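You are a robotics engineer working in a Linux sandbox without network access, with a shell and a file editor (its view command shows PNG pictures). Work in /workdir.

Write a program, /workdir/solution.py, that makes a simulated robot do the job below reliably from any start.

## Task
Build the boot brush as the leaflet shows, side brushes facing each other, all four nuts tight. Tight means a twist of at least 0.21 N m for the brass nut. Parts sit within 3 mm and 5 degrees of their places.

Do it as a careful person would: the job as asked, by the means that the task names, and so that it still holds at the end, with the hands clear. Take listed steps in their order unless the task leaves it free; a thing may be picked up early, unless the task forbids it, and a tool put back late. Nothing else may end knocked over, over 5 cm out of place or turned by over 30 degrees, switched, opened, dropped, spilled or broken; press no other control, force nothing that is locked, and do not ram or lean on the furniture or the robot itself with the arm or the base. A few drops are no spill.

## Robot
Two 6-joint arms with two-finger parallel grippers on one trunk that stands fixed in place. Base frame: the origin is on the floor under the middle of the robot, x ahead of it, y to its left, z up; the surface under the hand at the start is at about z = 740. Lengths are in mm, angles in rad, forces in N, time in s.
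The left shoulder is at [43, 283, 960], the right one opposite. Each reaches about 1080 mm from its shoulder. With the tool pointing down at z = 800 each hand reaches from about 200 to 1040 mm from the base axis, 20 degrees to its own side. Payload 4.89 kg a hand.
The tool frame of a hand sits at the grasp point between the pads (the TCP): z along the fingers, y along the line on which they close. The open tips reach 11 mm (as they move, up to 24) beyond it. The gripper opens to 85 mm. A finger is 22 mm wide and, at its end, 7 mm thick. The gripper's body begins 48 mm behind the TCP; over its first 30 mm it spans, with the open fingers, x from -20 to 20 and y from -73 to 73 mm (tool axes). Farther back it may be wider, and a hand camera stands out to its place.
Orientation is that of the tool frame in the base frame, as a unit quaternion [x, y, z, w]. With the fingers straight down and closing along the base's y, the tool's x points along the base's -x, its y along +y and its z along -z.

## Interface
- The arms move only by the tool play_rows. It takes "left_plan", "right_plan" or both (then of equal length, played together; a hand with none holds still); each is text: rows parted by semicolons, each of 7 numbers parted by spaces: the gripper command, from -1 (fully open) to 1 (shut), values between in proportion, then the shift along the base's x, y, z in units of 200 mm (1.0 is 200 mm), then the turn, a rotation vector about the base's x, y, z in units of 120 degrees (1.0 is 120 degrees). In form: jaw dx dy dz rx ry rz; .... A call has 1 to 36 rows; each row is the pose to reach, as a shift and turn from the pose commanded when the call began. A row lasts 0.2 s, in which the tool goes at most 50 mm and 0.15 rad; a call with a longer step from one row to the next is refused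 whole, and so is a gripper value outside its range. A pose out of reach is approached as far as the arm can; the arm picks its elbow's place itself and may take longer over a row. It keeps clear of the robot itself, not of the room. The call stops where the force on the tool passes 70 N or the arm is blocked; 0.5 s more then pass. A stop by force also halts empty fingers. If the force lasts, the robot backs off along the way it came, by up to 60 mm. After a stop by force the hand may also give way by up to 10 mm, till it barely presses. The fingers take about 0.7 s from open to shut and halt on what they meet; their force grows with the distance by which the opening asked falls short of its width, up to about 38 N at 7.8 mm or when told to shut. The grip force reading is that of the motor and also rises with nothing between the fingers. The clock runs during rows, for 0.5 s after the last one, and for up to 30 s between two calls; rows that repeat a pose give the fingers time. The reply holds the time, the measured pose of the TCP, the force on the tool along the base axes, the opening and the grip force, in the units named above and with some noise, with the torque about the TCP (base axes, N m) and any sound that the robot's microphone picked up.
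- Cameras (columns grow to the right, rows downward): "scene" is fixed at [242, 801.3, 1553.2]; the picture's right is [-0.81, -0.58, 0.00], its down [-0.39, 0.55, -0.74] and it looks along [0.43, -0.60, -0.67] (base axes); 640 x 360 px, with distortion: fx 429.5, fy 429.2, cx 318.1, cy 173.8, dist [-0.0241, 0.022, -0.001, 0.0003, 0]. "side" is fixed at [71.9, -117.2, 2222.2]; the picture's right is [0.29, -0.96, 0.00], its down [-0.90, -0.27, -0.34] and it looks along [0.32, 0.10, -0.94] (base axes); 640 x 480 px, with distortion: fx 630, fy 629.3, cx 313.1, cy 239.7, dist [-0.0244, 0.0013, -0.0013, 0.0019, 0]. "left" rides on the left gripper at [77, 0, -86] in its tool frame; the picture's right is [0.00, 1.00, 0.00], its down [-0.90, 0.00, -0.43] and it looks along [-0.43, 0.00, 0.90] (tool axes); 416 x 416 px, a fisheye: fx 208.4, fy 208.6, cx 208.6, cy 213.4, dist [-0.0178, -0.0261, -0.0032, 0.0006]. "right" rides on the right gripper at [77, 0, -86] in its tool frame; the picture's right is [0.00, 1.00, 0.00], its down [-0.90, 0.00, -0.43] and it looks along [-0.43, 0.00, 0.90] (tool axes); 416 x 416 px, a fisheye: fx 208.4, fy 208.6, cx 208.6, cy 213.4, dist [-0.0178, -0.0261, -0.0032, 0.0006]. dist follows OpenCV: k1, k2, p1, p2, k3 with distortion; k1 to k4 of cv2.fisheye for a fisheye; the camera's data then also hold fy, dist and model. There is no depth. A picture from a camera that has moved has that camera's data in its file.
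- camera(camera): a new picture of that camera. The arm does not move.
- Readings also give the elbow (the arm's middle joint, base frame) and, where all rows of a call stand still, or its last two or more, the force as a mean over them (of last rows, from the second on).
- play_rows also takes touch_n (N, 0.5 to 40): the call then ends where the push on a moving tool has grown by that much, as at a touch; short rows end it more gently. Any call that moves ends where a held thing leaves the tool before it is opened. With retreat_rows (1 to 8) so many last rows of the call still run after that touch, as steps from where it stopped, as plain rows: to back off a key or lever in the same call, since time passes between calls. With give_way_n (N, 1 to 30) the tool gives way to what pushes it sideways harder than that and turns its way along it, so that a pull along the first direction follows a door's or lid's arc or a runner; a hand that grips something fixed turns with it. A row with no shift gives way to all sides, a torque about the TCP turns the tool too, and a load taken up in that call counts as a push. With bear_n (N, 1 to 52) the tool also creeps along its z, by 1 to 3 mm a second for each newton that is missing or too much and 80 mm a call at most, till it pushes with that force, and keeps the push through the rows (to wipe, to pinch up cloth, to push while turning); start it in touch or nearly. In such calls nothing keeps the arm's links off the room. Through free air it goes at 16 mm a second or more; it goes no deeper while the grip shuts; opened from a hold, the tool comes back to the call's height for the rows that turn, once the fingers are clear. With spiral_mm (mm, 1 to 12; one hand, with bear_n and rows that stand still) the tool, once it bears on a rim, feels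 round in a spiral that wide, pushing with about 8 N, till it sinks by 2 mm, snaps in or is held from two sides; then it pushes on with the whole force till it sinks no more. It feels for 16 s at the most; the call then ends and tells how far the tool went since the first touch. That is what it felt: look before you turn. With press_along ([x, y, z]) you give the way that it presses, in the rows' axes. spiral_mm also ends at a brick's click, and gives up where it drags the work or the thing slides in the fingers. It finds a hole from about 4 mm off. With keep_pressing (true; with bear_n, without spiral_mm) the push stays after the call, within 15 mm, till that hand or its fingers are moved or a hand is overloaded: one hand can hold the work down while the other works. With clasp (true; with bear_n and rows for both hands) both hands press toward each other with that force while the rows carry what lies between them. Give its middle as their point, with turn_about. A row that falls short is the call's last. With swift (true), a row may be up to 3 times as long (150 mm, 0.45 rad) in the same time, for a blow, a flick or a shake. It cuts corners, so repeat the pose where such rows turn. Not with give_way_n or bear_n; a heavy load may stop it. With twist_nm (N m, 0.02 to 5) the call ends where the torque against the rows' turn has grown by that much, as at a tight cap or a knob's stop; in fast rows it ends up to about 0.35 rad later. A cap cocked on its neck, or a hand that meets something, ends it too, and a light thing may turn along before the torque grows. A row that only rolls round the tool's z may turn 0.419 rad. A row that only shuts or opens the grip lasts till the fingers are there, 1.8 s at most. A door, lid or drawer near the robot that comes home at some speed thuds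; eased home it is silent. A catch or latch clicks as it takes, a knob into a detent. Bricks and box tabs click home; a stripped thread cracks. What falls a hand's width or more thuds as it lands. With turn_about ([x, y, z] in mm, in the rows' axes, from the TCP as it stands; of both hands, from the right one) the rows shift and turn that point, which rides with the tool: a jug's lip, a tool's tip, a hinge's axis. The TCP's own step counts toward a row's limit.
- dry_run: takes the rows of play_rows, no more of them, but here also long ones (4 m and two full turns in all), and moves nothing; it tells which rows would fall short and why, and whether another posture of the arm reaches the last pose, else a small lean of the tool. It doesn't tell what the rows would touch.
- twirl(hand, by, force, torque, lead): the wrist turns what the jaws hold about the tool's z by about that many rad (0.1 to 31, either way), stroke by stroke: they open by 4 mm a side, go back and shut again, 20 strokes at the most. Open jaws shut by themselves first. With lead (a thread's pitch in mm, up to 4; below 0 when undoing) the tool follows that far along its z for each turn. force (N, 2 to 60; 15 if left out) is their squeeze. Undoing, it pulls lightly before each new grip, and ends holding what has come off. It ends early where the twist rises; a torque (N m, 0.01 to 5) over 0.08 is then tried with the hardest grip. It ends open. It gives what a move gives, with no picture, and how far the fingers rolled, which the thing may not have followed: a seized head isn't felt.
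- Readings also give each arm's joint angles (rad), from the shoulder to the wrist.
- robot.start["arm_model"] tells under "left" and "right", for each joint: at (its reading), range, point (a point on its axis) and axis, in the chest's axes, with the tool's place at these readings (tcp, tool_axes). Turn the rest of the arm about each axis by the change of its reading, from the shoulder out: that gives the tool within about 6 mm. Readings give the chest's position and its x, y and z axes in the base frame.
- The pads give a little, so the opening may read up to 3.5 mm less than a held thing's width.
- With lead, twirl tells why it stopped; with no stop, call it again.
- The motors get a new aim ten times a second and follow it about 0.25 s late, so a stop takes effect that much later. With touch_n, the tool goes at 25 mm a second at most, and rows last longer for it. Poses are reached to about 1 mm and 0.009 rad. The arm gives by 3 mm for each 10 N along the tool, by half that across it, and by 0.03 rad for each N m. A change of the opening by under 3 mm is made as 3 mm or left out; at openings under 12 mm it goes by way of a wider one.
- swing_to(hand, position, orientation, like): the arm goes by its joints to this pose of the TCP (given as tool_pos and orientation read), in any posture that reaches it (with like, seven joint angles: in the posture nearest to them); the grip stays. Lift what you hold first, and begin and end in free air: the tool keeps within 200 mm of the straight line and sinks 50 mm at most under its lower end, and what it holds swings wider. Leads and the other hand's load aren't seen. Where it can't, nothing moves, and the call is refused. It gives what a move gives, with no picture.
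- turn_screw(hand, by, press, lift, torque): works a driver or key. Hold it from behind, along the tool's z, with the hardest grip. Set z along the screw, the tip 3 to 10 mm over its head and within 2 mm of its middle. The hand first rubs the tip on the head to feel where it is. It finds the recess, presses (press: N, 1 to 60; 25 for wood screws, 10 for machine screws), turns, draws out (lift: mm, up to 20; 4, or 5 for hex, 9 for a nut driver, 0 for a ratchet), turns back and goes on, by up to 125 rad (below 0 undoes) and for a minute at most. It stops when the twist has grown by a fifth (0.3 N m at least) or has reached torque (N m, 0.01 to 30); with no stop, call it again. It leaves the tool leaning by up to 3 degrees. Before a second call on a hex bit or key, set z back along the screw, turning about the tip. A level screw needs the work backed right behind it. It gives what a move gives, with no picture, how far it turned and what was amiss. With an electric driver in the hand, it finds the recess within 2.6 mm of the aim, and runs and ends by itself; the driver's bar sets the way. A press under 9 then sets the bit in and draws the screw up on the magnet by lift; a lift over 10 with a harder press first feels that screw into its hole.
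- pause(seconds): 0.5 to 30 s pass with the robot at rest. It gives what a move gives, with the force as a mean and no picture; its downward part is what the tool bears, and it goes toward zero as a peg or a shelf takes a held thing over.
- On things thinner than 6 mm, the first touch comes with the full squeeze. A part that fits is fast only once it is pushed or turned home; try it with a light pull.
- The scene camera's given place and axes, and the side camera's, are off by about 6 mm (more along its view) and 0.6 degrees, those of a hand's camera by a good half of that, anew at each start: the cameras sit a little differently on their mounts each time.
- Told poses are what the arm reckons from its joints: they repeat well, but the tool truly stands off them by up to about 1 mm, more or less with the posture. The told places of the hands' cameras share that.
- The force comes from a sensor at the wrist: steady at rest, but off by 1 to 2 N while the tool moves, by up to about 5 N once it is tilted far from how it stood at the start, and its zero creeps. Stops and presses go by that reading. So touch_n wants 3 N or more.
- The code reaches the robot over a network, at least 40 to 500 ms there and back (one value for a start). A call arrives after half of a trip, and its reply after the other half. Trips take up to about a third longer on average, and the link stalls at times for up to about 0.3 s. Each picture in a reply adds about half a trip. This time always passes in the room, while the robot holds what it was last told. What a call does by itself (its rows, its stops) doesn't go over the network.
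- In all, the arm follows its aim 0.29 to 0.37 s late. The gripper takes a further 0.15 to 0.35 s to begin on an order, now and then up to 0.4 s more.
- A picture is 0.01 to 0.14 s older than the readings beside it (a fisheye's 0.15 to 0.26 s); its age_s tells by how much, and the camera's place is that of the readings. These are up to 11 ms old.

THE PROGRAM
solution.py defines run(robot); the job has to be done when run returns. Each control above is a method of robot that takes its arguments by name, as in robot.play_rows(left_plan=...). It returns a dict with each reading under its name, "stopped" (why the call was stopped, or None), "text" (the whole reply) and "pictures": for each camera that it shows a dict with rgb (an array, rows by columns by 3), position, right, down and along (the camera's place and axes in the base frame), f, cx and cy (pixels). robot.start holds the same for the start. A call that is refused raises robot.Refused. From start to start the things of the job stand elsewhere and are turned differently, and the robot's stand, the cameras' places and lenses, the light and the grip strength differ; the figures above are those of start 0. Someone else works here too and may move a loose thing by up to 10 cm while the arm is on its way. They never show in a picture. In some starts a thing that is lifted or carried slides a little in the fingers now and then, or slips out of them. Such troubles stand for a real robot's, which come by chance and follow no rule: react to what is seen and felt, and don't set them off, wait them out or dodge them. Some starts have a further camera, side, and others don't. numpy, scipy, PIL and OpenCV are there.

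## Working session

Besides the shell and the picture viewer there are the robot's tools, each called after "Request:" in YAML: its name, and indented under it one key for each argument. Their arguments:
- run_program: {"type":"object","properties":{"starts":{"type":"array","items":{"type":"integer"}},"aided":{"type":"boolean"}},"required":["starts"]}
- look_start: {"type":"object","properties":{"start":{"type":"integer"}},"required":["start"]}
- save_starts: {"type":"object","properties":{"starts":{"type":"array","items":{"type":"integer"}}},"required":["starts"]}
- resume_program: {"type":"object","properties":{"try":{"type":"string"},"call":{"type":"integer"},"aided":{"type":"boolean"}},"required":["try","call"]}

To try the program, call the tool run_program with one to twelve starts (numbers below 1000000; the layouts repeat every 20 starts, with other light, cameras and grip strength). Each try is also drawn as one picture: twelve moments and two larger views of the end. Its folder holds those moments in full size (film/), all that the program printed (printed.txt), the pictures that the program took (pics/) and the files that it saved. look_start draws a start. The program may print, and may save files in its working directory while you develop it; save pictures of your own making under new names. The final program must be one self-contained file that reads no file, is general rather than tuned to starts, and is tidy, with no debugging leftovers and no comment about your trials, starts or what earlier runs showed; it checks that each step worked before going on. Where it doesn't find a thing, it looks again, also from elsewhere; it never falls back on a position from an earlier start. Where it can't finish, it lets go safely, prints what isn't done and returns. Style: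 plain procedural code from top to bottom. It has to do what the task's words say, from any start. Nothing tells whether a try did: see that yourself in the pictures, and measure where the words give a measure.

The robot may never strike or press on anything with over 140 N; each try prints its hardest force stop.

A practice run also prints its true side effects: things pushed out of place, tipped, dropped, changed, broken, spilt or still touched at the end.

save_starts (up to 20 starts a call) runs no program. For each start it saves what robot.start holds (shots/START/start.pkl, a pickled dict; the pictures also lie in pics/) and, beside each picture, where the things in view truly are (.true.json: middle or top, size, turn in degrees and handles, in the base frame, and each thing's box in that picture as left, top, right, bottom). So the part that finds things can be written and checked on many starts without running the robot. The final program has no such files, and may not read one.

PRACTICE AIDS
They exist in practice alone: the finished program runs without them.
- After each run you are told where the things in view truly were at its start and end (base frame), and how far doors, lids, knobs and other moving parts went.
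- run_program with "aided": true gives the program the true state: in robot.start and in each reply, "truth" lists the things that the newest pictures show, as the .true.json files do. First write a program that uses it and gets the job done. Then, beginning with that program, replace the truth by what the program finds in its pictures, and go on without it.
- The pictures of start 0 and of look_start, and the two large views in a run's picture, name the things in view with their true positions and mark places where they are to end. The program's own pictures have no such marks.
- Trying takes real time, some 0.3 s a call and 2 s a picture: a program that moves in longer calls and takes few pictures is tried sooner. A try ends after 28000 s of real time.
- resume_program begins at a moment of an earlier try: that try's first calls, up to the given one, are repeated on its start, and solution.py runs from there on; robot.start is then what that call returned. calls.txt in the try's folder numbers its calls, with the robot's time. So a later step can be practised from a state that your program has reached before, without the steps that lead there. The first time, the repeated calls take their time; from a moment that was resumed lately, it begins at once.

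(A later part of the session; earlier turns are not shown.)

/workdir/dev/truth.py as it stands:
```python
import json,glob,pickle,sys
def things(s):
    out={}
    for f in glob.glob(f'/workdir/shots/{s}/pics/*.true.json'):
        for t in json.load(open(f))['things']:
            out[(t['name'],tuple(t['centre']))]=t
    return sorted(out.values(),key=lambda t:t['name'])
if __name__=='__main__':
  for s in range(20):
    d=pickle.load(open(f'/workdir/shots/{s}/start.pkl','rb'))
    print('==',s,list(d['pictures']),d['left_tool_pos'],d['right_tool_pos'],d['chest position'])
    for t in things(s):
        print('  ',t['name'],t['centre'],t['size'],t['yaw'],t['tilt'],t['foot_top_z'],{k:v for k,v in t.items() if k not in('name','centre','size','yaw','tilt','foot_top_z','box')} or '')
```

View /workdir/dev/m.png

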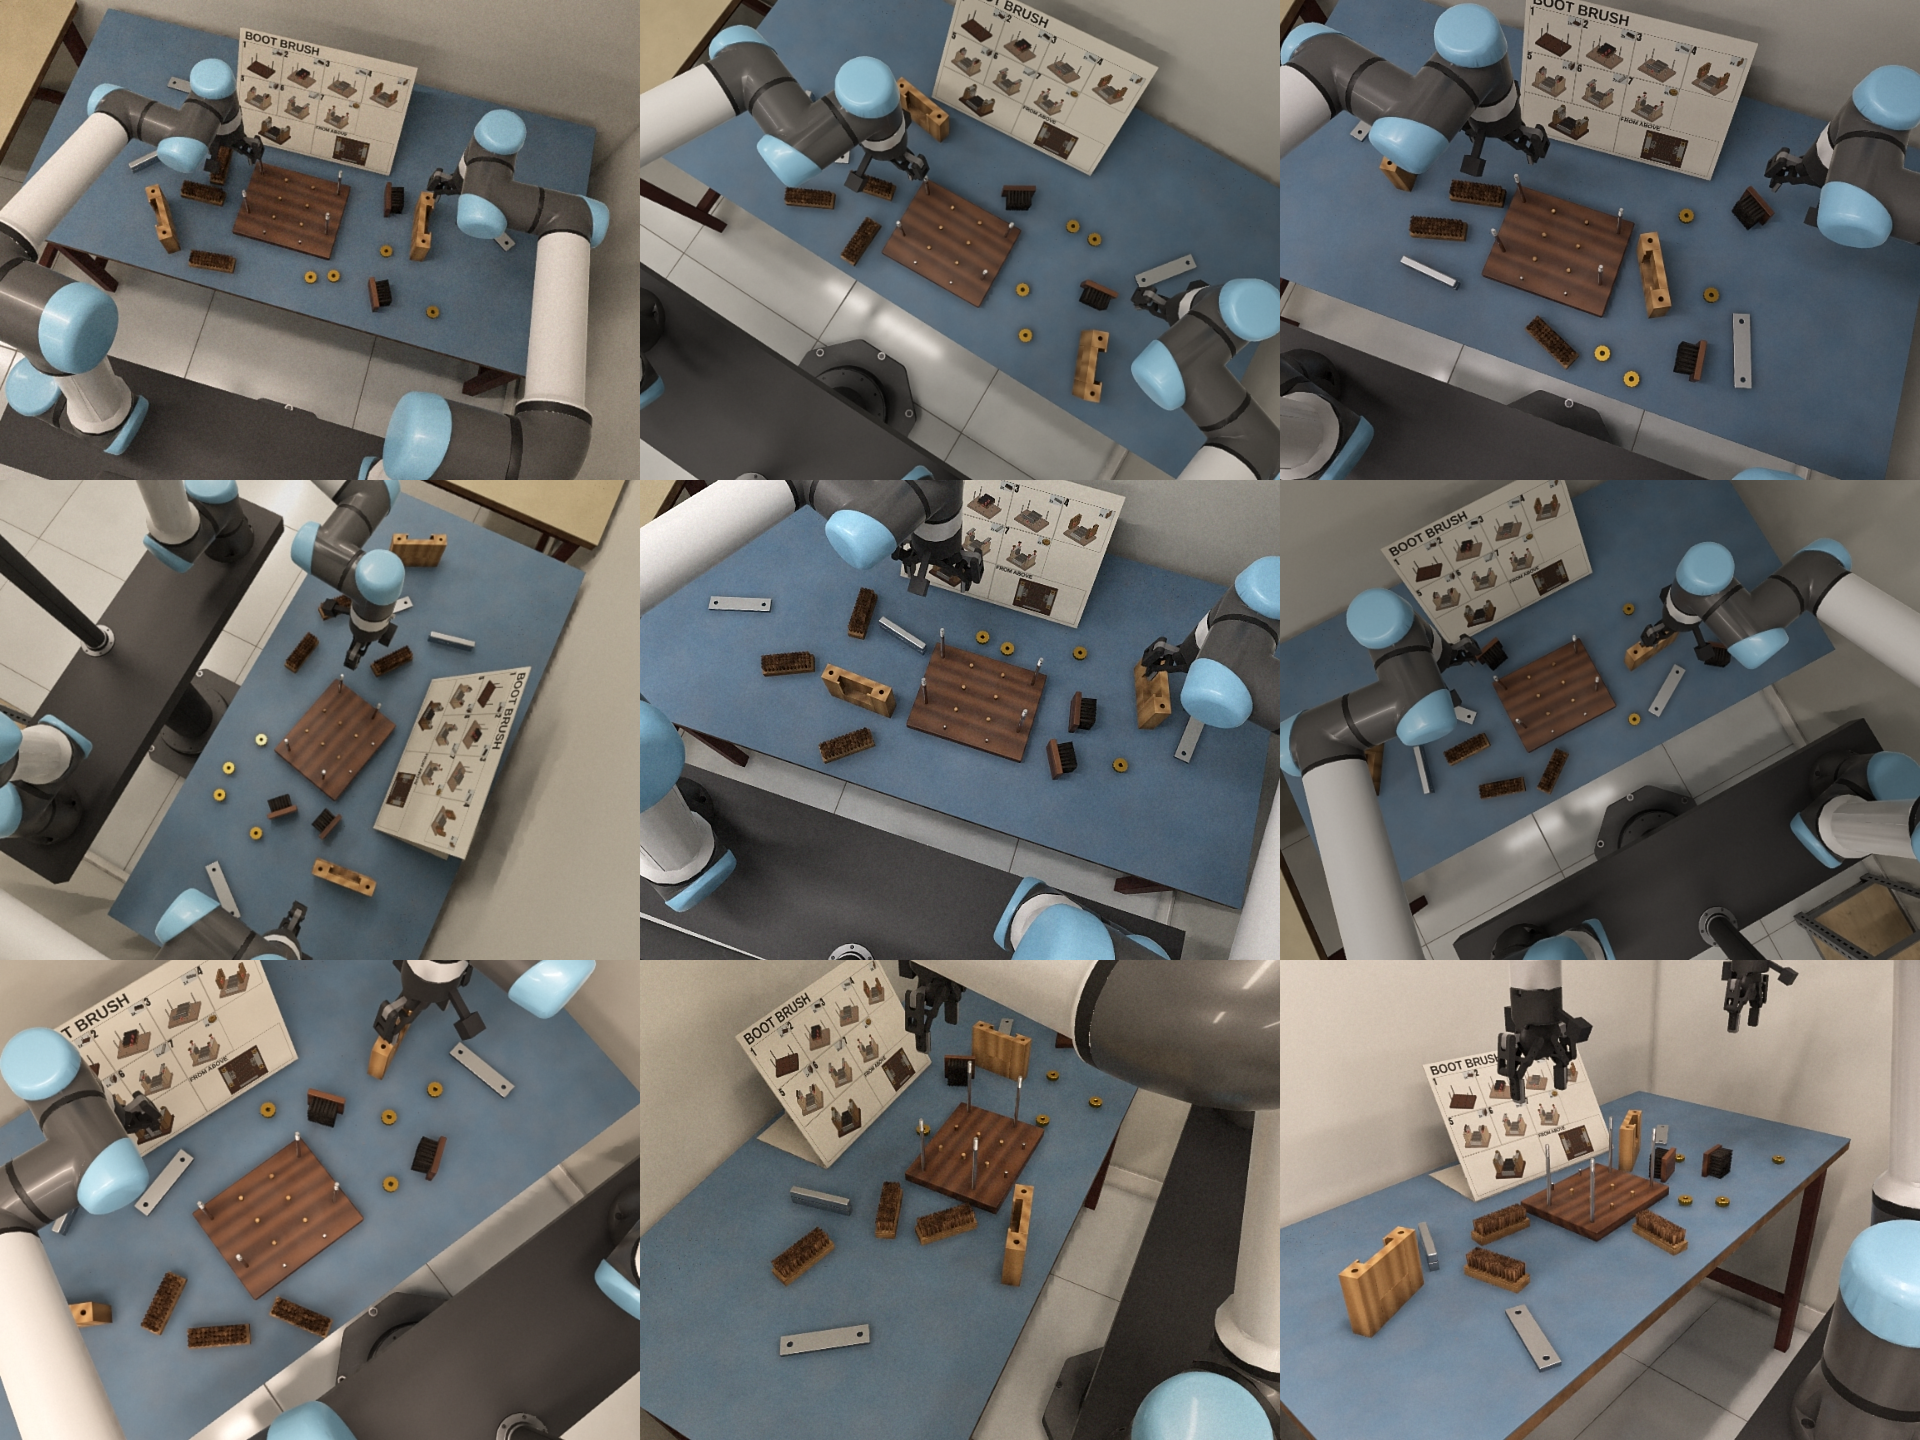

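```bash
cd /workdir; python3 -c "
import sys; sys.path.insert(0,'dev')
from truth import *
import collections, numpy as np
R=collections.defaultdict(list)
for s in range(20):
    T=things(s)
    d=pickle.load(open(f'/workdir/shots/{s}/start.pkl','rb'))
    b=[t for t in T if t['name']=='boot brush base'][0]
    l=[t for t in T if 'leaflet' in t['name']]
    print(s,len(T),b['centre'],b['yaw'],b['foot_top_z'],[(x['centre'],x['yaw']) for x in l],d['left_tool_pos'],d['right_tool_pos'])
    for t in T: R[t['name']].append(t['centre'][:2]+[t['centre'][0]-b['centre'][0],t['centre'][1]-b['centre'][1]]+t['size']+[t['tilt']])
for k,v in R.items(): v=np.array(v); print(k,len(v),v.min(0),v.max(0))
"
```

```text
0 16 [633.0, 89.0, 817.0] -90.0 [740.0, 894.0] [([890.0, 90.0, 873.0], -89.0)] [623.6, 216.0, 1005.9] [623.8, -270.7, 1063.9]
1 16 [575.0, -68.0, 817.0] -88.0 [740.0, 894.0] [([962.0, -44.0, 873.0], -86.0)] [599.0, 71.3, 1039.5] [614.8, -476.0, 1006.4]
2 16 [475.0, 80.0, 817.0] -90.0 [740.0, 894.0] [([806.0, 52.0, 873.0], -87.0)] [532.5, 175.0, 1030.4] [617.5, -290.0, 1020.7]
3 16 [579.0, 67.0, 817.0] 78.0 [740.0, 894.0] [([844.0, 129.0, 873.0], -86.0)] [551.8, 228.9, 987.8] [676.9, -355.4, 1027.6]
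4 16 [485.0, -58.0, 817.0] -90.0 [740.0, 894.0] [([820.0, -7.0, 873.0], -90.0)] [559.0, 48.2, 1069.3] [509.3, -374.3, 1055.7]
5 16 [575.0, 80.0, 817.0] -90.0 [740.0, 894.0] [([915.0, 50.0, 873.0], -89.0)] [639.2, 235.3, 1072.4] [527.2, -189.5, 994.5]
6 16 [470.0, 105.0, 817.0] -89.0 [740.0, 894.0] [([814.0, 94.0, 873.0], -92.0)] [637.3, 249.2, 1026.3] [524.4, -197.1, 1085.7]
7 16 [525.0, -70.0, 817.0] -90.0 [740.0, 894.0] [([872.0, -112.0, 873.0], -92.0)] [559.9, 20.6, 1078.5] [433.1, -477.4, 1004.0]
8 15 [682.0, 106.0, 817.0] 91.0 [740.0, 894.0] [] [629.1, 311.4, 1043.0] [552.4, -219.6, 1076.7]
9 16 [575.0, 30.0, 817.0] -90.0 [740.0, 894.0] [([899.0, -59.0, 873.0], -97.0)] [589.2, 234.1, 1071.0] [637.3, -305.7, 1012.0]
10 16 [524.0, -25.0, 817.0] -90.0 [740.0, 894.0] [([843.0, 3.0, 873.0], -91.0)] [551.8, 101.4, 1010.1] [503.6, -475.6, 992.8]
11 16 [567.0, 63.0, 817.0] -4.0 [740.0, 894.0] [([837.0, 14.0, 873.0], -91.0)] [528.2, 186.3, 1052.9] [680.8, -391.3, 999.7]
12 16 [503.0, 27.0, 817.0] -83.0 [740.0, 894.0] [([860.0, -42.0, 873.0], -86.0)] [606.7, 200.3, 1035.0] [598.8, -348.5, 1011.5]
13 15 [671.0, -66.0, 817.0] -92.0 [740.0, 894.0] [] [555.1, 75.7, 1024.1] [589.6, -385.5, 1025.5]
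14 15 [656.0, 63.0, 817.0] -100.0 [740.0, 894.0] [] [616.3, 286.0, 1055.1] [618.7, -259.2, 1080.9]
15 16 [689.0, 55.0, 817.0] -177.0 [740.0, 894.0] [([940.0, 70.0, 873.0], -89.0)] [705.7, 358.5, 1047.8] [550.0, -287.0, 1019.8]
16 16 [659.0, 10.0, 817.0] -175.0 [740.0, 894.0] [([939.0, -12.0, 873.0], -96.0)] [643.9, 146.4, 1011.3] [587.4, -422.1, 1080.7]
17 16 [528.0, -51.0, 817.0] -90.0 [740.0, 894.0] [([845.0, -5.0, 873.0], -91.0)] [571.0, 201.9, 1055.1] [667.8, -383.0, 1046.9]
18 16 [550.0, 0.0, 817.0] 87.0 [740.0, 894.0] [([793.0, 76.0, 873.0], -91.0)] [551.6, 96.5, 1082.5] [551.4, -324.4, 1022.8]
19 16 [642.0, 47.0, 817.0] -179.0 [740.0, 894.0] [([949.0, 74.0, 873.0], -87.0)] [626.6, 193.2, 1018.1] [671.1, -308.0, 1055.3]
boot brush base 20 [470. -70.   0.   0. 250. 200. 154.   0.] [689. 106.   0.   0. 250. 200. 154.   0.]
boot brush leaflet 17 [ 793. -112.  243.  -89.  420.  193.  265.    0.] [962. 129. 387.  76. 420. 193. 265.   0.]
brass nut 80 [ 284. -545. -220. -479.   30.   30.   14.    0.] [849. 121. 265. 111.  30.  30.  14.   0.]
heel bar 20 [ 346.  133. -212.   70.  120.   16.   34.    0.] [855. 477. 247. 461. 120.  16.  34.   0.]
side brush 40 [ 351. -560. -184. -490.   44.   72.   59.    0.] [835. 169. 198.  89.  44.  72.  59.   0.]
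sole brush 60 [ 296. -181. -233. -130.  110.   36.   41.    0.] [747. 522. 158. 533. 110.  36.  41.   0.]
top rail 40 [ 400. -519. -193. -498.   32.  140.    8.    0.] [901. 595. 268. 583.  32. 140.   8.   0.]
wooden cheek 40 [ 359. -500. -166. -527.   32.  140.  105.    0.] [895. 629. 224. 562.  32. 140. 105.   0.]
```

Request:
look_start:
  start: 8

```text
time_s: 0.0
left_tool_pos: [629.1, 311.4, 1043.0]
left_orientation: [0.0, 1.0, 0.0, 0.0]
left_wrist_force: [0.0, 0.0, 0.0]
left_torque: [0.0, 0.0, 0.0]
left_finger_gap: 85.2
left_finger_force: 0.0
left_joint angles: [-0.045, 0.195, 0.0, 1.613, 1.808, 1.571, -0.045]
left_elbow: [143.0, 417.0, 1377.1]
right_tool_pos: [552.4, -219.6, 1076.7]
right_orientation: [0.0, 1.0, 0.0, 0.0]
right_wrist_force: [0.0, 0.0, 0.0]
right_torque: [0.0, 0.0, 0.0]
right_finger_gap: 85.2
right_finger_force: 0.0
right_joint angles: [0.133, 0.066, 0.0, 1.672, 1.738, 1.571, 0.133]
right_elbow: [87.1, -409.1, 1384.1]
chest position: [0.0, 0.1, 960.2]
chest axes: [[1.0, -0.0002, 0.0], [0.0002, 1.0, 0.0], [0.0, 0.0, 1.0]]
pictures: runs/002_start8/pics/000_scene.png, runs/002_start8/pics/000_right.png, runs/002_start8/pics/000_left.png, runs/002_start8/pics/000_side.png
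```

```bash
cd /workdir; python3 -c "
from PIL import Image
import numpy as np
W=Image.new('RGB',(1920,1440))
for k in range(12): W.paste(Image.open(f'shots/{k+8}/pics/000_scene.png').convert('RGB'),(640*(k%3),360*(k//3)))
W.save('dev/m.png')
"
```

```text
(no output)
```

View /workdir/dev/m.png

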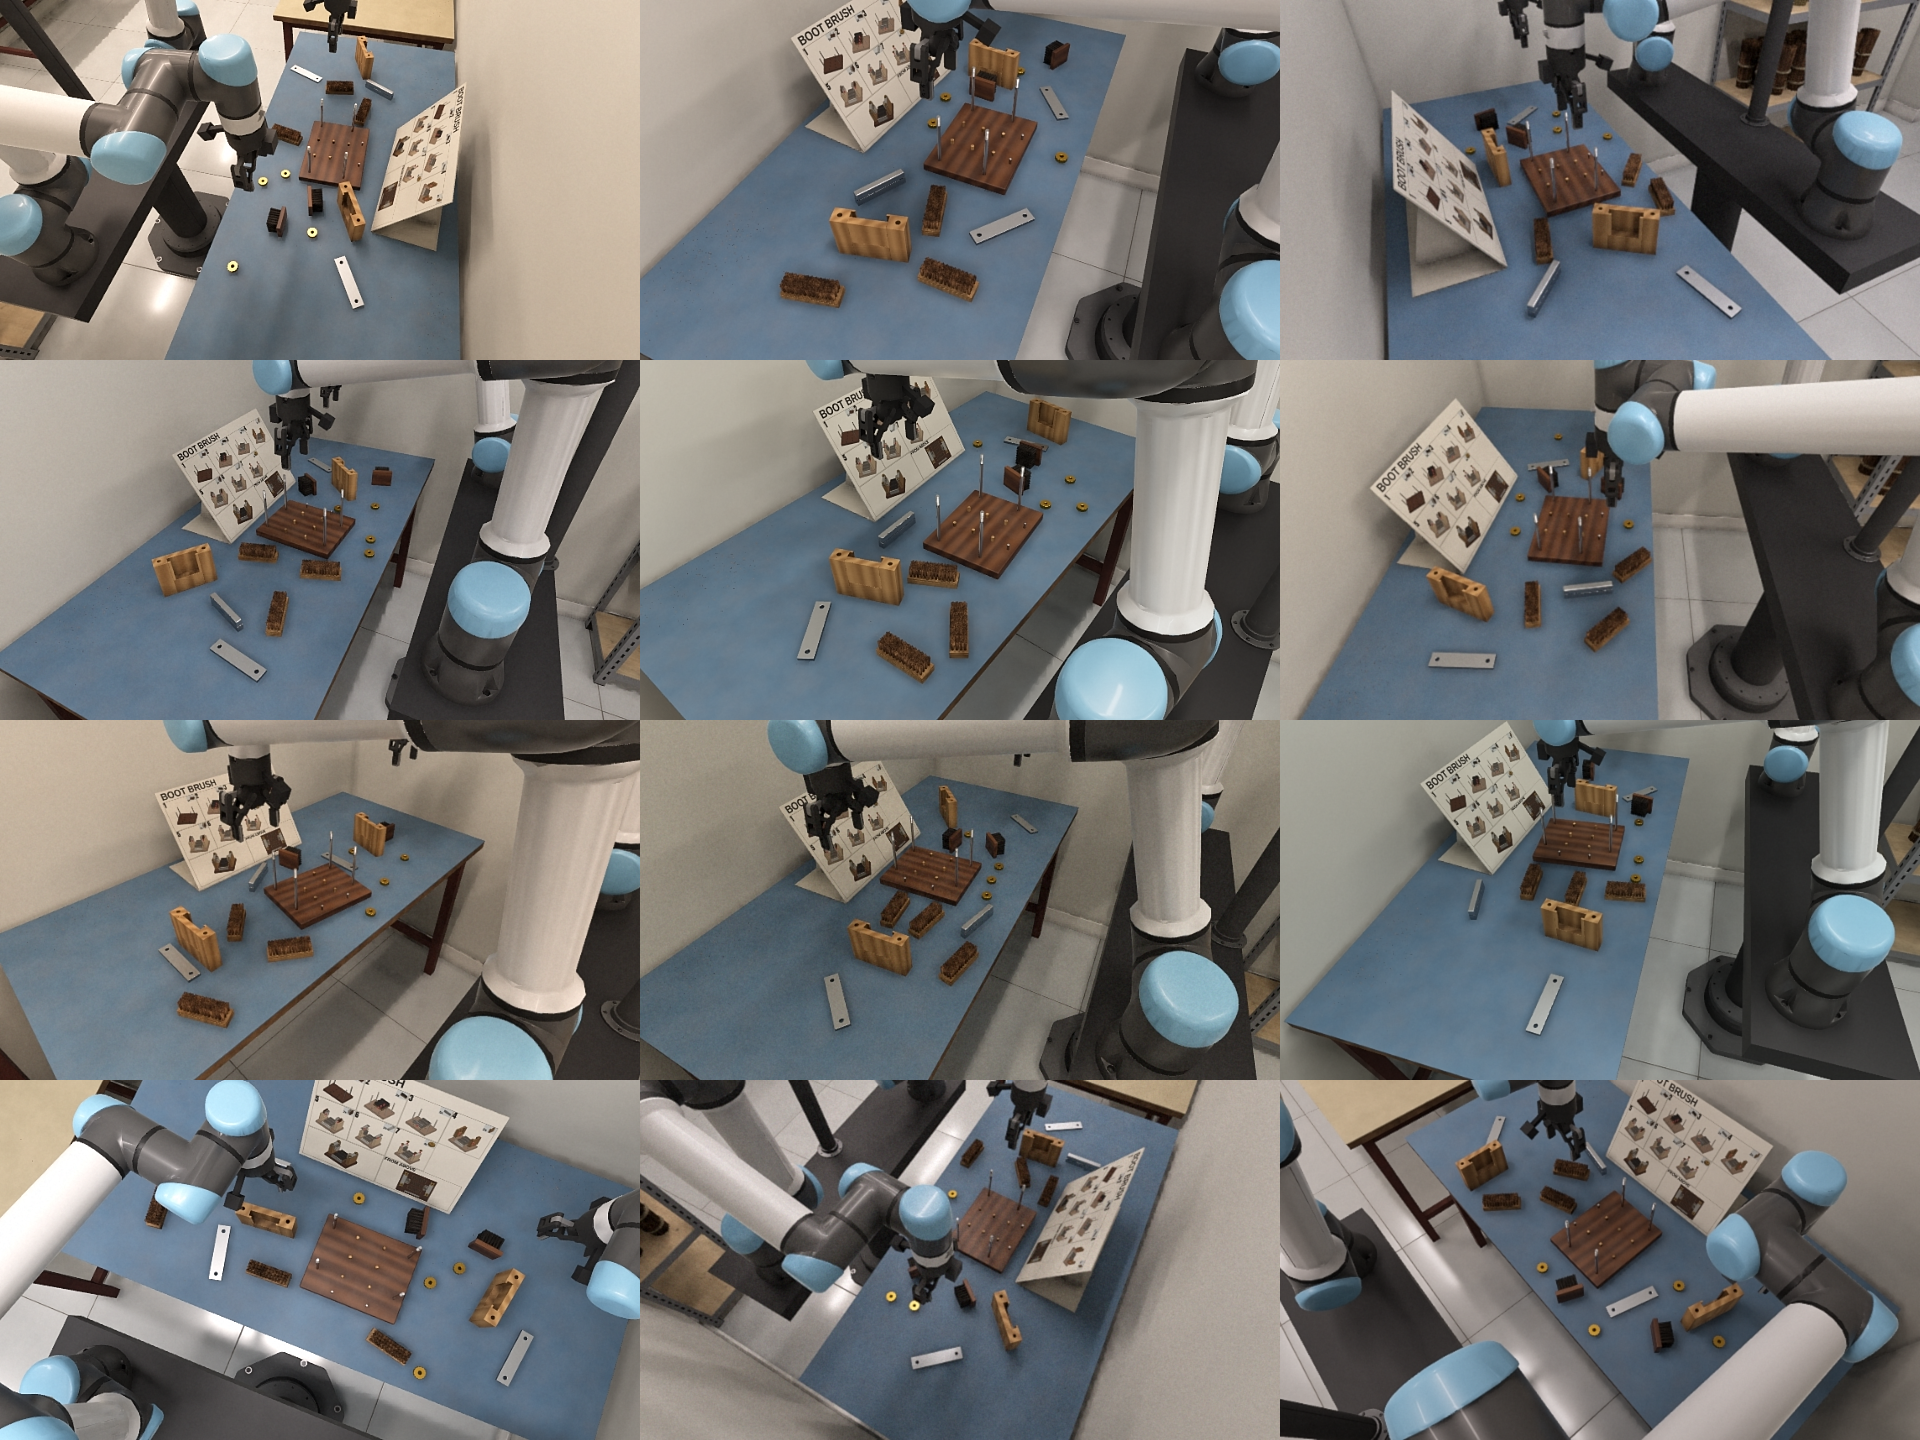

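View /workdir/runs/002_start8/pics/000_side.png

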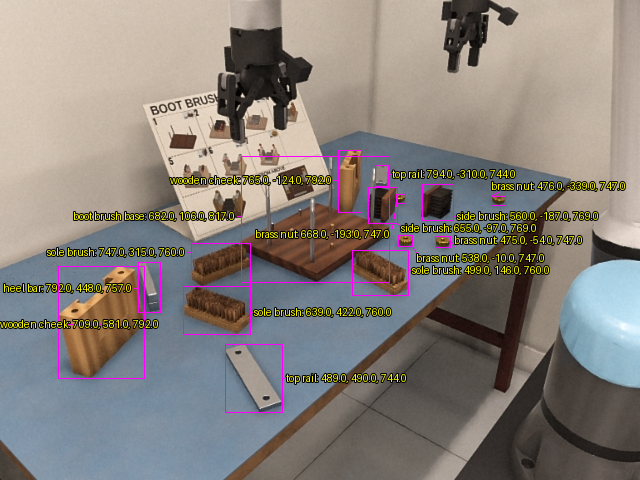

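```bash
cd /workdir; cat > dev/lib0.py <<'E'
import numpy as np, pickle, time
from scipy.spatial.transform import Rotation as Rot
DOWN = Rot.from_quat([0,1,0,0])
ST = {}
def upd(r):
    ST['r']=r
    return r
def pose(h):
    r=ST['r']
    return np.array(r[h+'_tool_pos'],float), Rot.from_quat(r[h+'_orientation'])
def rows_to(p0,R0,p1,R1,jaw,step=45,astep=0.14):
    d=np.array(p1)-p0; rv=(R1*R0.inv()).as_rotvec()
    n=int(max(1,np.ceil(np.linalg.norm(d)/step),np.ceil(np.linalg.norm(rv)/astep)))
    return [(jaw,d*k/n,rv*k/n) for k in range(1,n+1)]
def txt(rows):
    return '; '.join(' '.join('%.5f'%v for v in [j,*(np.array(d)/200),*(np.array(r)/(2*np.pi/3))]) for j,d,r in rows)
def go(robot,h,p,R,jaw=-1,step=45,**kw):
    for it in range(3):
        p0,R0=pose(h)
        rows=rows_to(p0,R0,p,R,jaw,step)
        r=upd(robot.play_rows(**{h+'_plan':txt(rows[:35]+[rows[:35][-1]])},**kw))
        if r['stopped']: print('stopped',r['stopped'])
        if len(rows)<=35 or r['stopped']: break
    return r
def down(yaw,pitch=0): return Rot.from_euler('z',yaw,degrees=True)*Rot.from_euler('y',-pitch,degrees=True)*DOWN
CAM=np.array([77,0,-86.])
E
cat > dev/x1.py <<'E'
def run(robot):
    upd(robot.start)
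    T=robot.start['truth']
    print(T if not isinstance(T,list) else T[0])
    L=[t for t in T if 'leaflet' in t['name']][0]
    c=np.array(L['centre']); a=np.radians(L['yaw']+90)
    Rz=Rot.from_euler('z',a)
    n=Rz.apply([-0.808,0,0.588]); up=Rz.apply([0.588,0,0.808]); left=Rz.apply([0,1,0])
    R=Rz*down(0,28.6)
    go(robot,'right',[500,-450,1060],DOWN)
    first=True
    for (u,l,dist) in [(0,0,280),(90,150,150),(90,50,150),(90,-50,150),(90,-150,150),(0,-150,150),(0,-50,150),(0,50,150),(0,150,150),(-60,100,160),(-60,-100,160)]:
        cp=c+up*u+left*l+n*dist
        p=cp-R.apply(CAM)
        t0=time.time()
        r=go(robot,'left',p,R)
        if first: print(r['text']); print(list(r['pictures'])); first=False
        t1=time.time()
        r=robot.camera(camera='left')
        print(p, t1-t0,time.time()-t1, list(r.keys()), list(r['pictures']))
    print(r['text'])
E
cat dev/lib0.py dev/x1.py > solution.py
```

```text
(no output)
```

Request:
run_program:
  starts: [17]
  aided: true

```text
start 17: the program ran to its end; ended at 22 s after 23 calls; force stops 0; side effects: none; picture: runs/003_start17/film.png
truly, at the start (base frame, mm): boot brush base middle [528.0, -51.0, 817.0], turned -90.0 degrees; sole brush middle [373.0, -181.0, 760.0], turned -102.0 degrees; sole brush middle [432.0, 158.0, 760.0], turned -88.0 degrees; sole brush middle [489.0, 482.0, 760.0], turned -173.0 degrees; heel bar middle [704.0, 270.0, 757.0], turned -89.0 degrees; wooden cheek middle [571.0, -376.0, 792.0], turned -102.0 degrees; side brush middle [699.0, -323.0, 769.0], turned 173.0 degrees; top rail middle [460.0, -480.0, 744.0], turned -100.0 degrees; wooden cheek middle [549.0, 205.0, 792.0], turned 5.0 degrees; side brush middle [686.0, -138.0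, 769.0], turned -80.0 degrees; top rail middle [437.0, 294.0, 744.0], turned -77.0 degrees; brass nut middle [342.0, -273.0, 747.0], turned 85.0 degrees; brass nut middle [558.0, -224.0, 747.0], turned -124.0 degrees; brass nut middle [619.0, -281.0, 747.0], turned -37.0 degrees; brass nut middle [696.0, 17.0, 747.0], turned 124.0 degrees; boot brush leaflet middle [845.0, -5.0, 873.0], turned -91.0 degrees
truly, at the end (base frame, mm): boot brush base middle [528.0, -51.0, 817.0], turned -90.0 degrees; sole brush middle [373.0, -181.0, 760.0], turned -102.0 degrees; sole brush middle [432.0, 158.0, 760.0], turned -88.0 degrees; sole brush middle [489.0, 482.0, 760.0], turned -173.0 degrees; heel bar middle [704.0, 270.0, 757.0], turned -89.0 degrees; wooden cheek middle [571.0, -376.0, 792.0], turned -102.0 degrees; side brush middle [699.0, -323.0, 769.0], turned 173.0 degrees; top rail middle [460.0, -480.0, 744.0], turned -100.0 degrees; wooden cheek middle [549.0, 205.0, 792.0], turned 5.0 degrees; side brush middle [686.0, -138.0, 769.0], turned -80.0 degrees; top rail middle [437.0, 294.0, 744.0], turned -77.0 degrees; brass nut middle [342.0, -273.0, 747.0], turned 85.0 degrees; brass nut middle [558.0, -224.0, 747.0], turned -124.0 degrees; brass nut middle [619.0, -281.0, 747.0], turned -37.0 degrees; brass nut middle [696.0, 17.0, 747.0], turned 124.0 degrees; boot brush leaflet middle [859.0, -6.0, 873.0], turned -93.0 degrees
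{'name': 'boot brush base', 'centre': [528.0, -51.0, 817.0], 'size': [250.0, 200.0, 154.0], 'yaw': -90.0, 'tilt': 0, 'foot_top_z': [740.0, 894.0]}
time_s: 4.2
left_tool_pos: [727.7, -2.6, 999.0]
left_orientation: [0.007, 0.969, -0.001, 0.245]
left_wrist_force: [0.2, -0.2, -0.8]
left_torque: [0.03, 0.0, 0.05]
left_finger_gap: 85.2
left_finger_force: 0.1
left_joint angles: [0.457, 0.571, 0.0, 1.391, 2.416, 1.777, 0.394]
left_elbow: [262.9, 312.1, 1318.0]
right_tool_pos: [499.9, -449.3, 1059.9]
right_orientation: [0.0, 1.0, -0.001, 0.001]
right_wrist_force: [-0.1, -0.1, -0.4]
right_torque: [0.03, -0.01, 0.0]
right_finger_gap: 85.2
right_finger_force: 0.0
right_joint angles: [-0.374, -0.152, 0.0, 1.923, 1.773, 1.573, -0.374]
right_elbow: [2.9, -390.0, 1379.9]
left joints allow a turn about the tool's z of: [3.316, -2.618]
chest position: [-0.0, -0.1, 960.1]
chest axes: [[1.0, -0.0001, 0.0], [0.0001, 1.0, 0.0], [0.0, 0.0, 1.0]]
[]
[727.55007981  -2.94990402 998.99273717] 1.0290758609771729 0.6881289482116699 ['stopped', 'text', 'taken', 'truth', 'pictures'] ['left']
[888.1038827  144.27046814 995.27273717] 1.4508554935455322 0.804628849029541 ['stopped', 'text', 'taken', 'truth', 'pictures'] ['left']
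[886.35864206  44.28569862 995.27273717] 1.284745454788208 0.582561731338501 ['stopped', 'text', 'taken', 'truth', 'pictures'] ['left']
[884.61340141 -55.6990709  995.27273717] 1.0489473342895508 0.5782990455627441 ['stopped', 'text', 'taken', 'truth', 'pictures'] ['left']
[ 882.86816077 -155.68384041  995.27273717] 1.056166172027588 0.6057500839233398 ['stopped', 'text', 'taken', 'truth', 'pictures'] ['left']
[ 829.95622074 -154.76025906  922.55273717] 1.1947062015533447 0.5598137378692627 ['stopped', 'text', 'taken', 'truth', 'pictures'] ['left']
[831.70146138 -54.77548955 922.55273717] 0.6977694034576416 0.547062873840332 ['stopped', 'text', 'taken', 'truth', 'pictures'] ['left']
[833.44670203  45.20927997 922.55273717] 0.7731149196624756 0.7432146072387695 ['stopped', 'text', 'taken', 'truth', 'pictures'] ['left']
[835.19194267 145.19404948 922.55273717] 0.9687085151672363 0.569063663482666 ['stopped', 'text', 'taken', 'truth', 'pictures'] ['left']
[790.96592629  95.95840107 879.95273717] 0.64971923828125 0.6494035720825195 ['stopped', 'text', 'taken', 'truth', 'pictures'] ['left']
[ 787.475445   -104.01113796  879.95273717] 1.297696590423584 0.8611564636230469 ['stopped', 'text', 'taken', 'truth', 'pictures'] ['left']
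taken
```

```bash
cd /workdir; ls runs/003_start17 runs/003_start17/pics; head -c 600 runs/003_start17/calls.txt; cat > dev/mont.py <<'E'
import sys
from PIL import Image, ImageDraw
def mont(files,out,cols=3,scale=1.5,crop=None):
    ims=[Image.open(f).convert('RGB') for f in files]
    if crop: ims=[i.crop(crop) for i in ims]
    w,h=int(max(i.size[0] for i in ims)*scale),int(max(i.size[1] for i in ims)*scale)
    W=Image.new('RGB',(w*min(cols,len(ims)),h*((len(ims)+cols-1)//cols)))
    for k,i in enumerate(ims):
        j=i.resize((int(i.size[0]*scale),int(i.size[1]*scale)),Image.LANCZOS)
        ImageDraw.Draw(j).text((3,3),files[k].split('/')[-1],fill=(255,255,0))
        W.paste(j,(w*(k%cols),h*(k//cols)))
    W.save(out)
if __name__=='__main__':
    mont(sys.argv[3:],'/workdir/dev/m.png',int(sys.argv[1]),float(sys.argv[2]))
E
python3 dev/mont.py 2 2.2 $(ls runs/003_start17/pics/*left.png | sed -n '2,5p')
```

```text
runs/003_start17:
calls.txt
film
film.png
pics
printed.txt
solution.py

runs/003_start17/pics:
000_left.json
000_left.png
000_right.json
000_right.png
000_scene.json
000_scene.png
000_side.json
000_side.png
003_left.json
003_left.png
006_left.json
006_left.png
008_left.json
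008_left.png
010_left.json
010_left.png
012_left.json
012_left.png
015_left.json
015_left.png
017_left.json
017_left.png
020_left.json
020_left.png
022_left.json
022_left.png
024_left.json
024_left.png
027_left.json
027_left.png
1 2.0 s play_rows
2 4.2 s play_rows
3 4.3 s camera
4 6.3 s play_rows
5 6.4 s camera
6 8.0 s play_rows
7 8.1 s camera
8 9.8 s play_rows
9 9.8 s camera
10 11.3 s play_rows
11 11.4 s camera
12 13.0 s play_rows
13 13.1 s camera
14 14.8 s play_rows
15 14.8 s camera
16 16.5 s play_rows
17 16.6 s camera
18 18.2 s play_rows
19 18.3 s camera
20 19.7 s play_rows
21 19.8 s camera
22 21.9 s play_rows
23 22.0 s camera
```

View /workdir/dev/m.png

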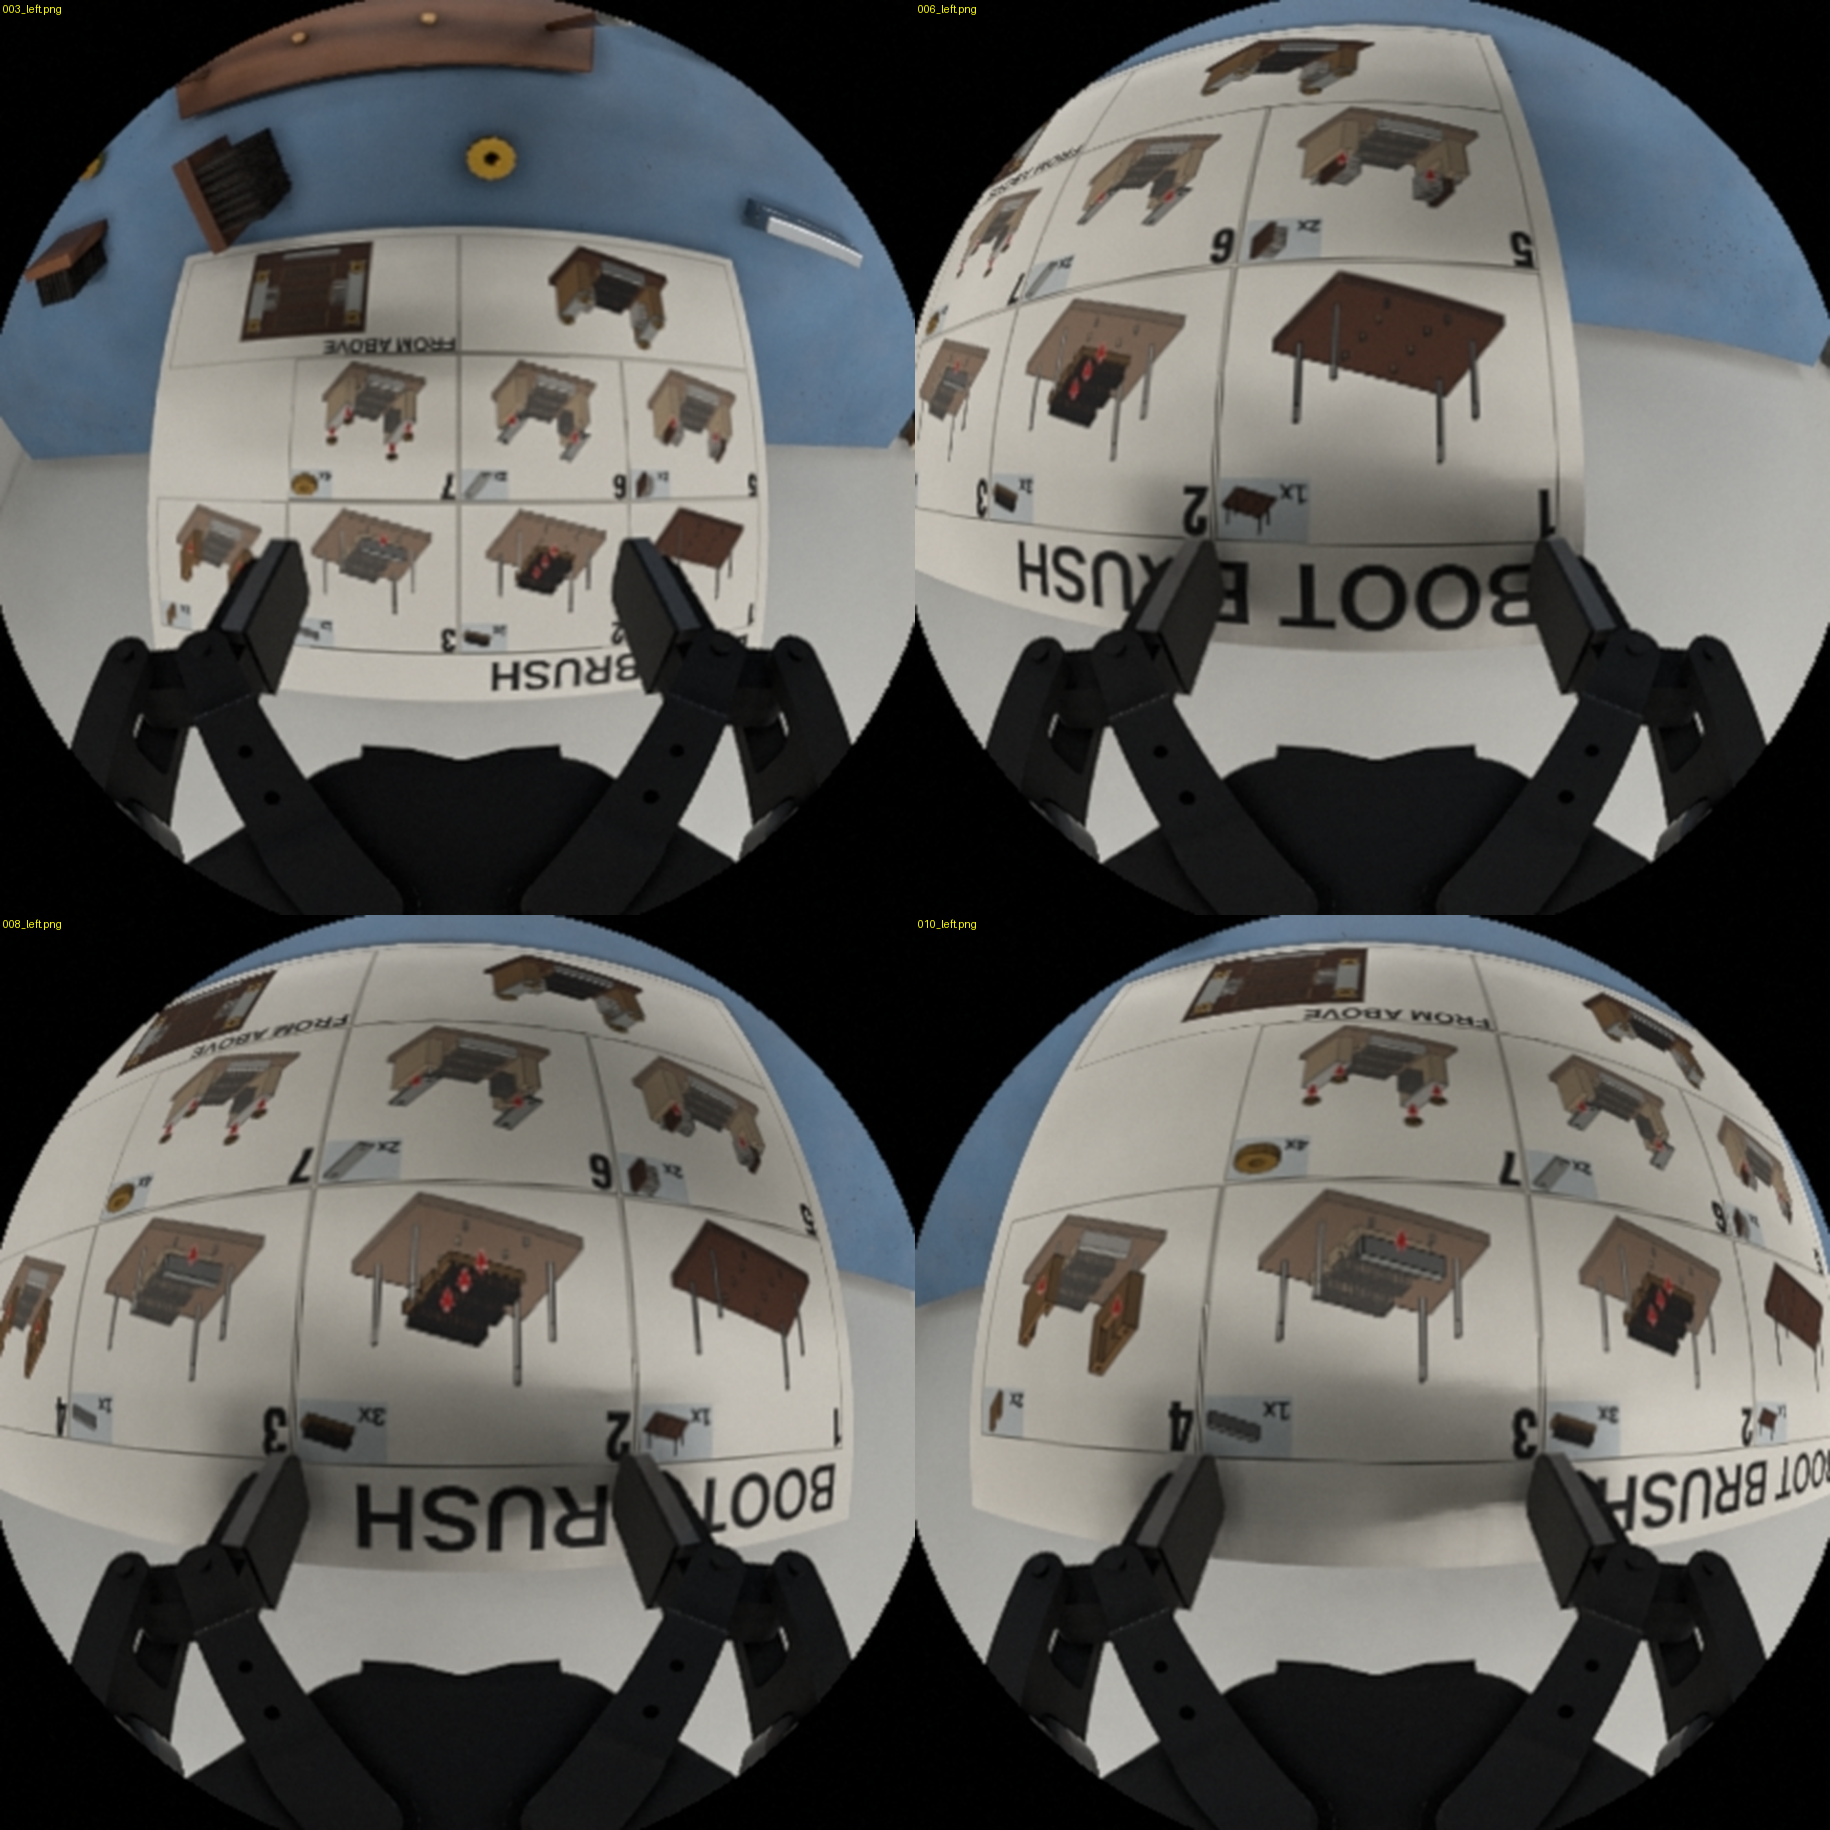

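```bash
cd /workdir; python3 -c "
from PIL import Image
fs=['012','017','020','022','024','027']
W=Image.new('RGB',(1800,1200))
for k,f in enumerate(fs):
    i=Image.open(f'runs/003_start17/pics/{f}_left.png').convert('RGB').crop((108,80,308,280)).rotate(180).resize((600,600),Image.LANCZOS)
    W.paste(i,(600*(k%3),600*(k//3)))
W.save('dev/m.png')
"
```

```text
(no output)
```

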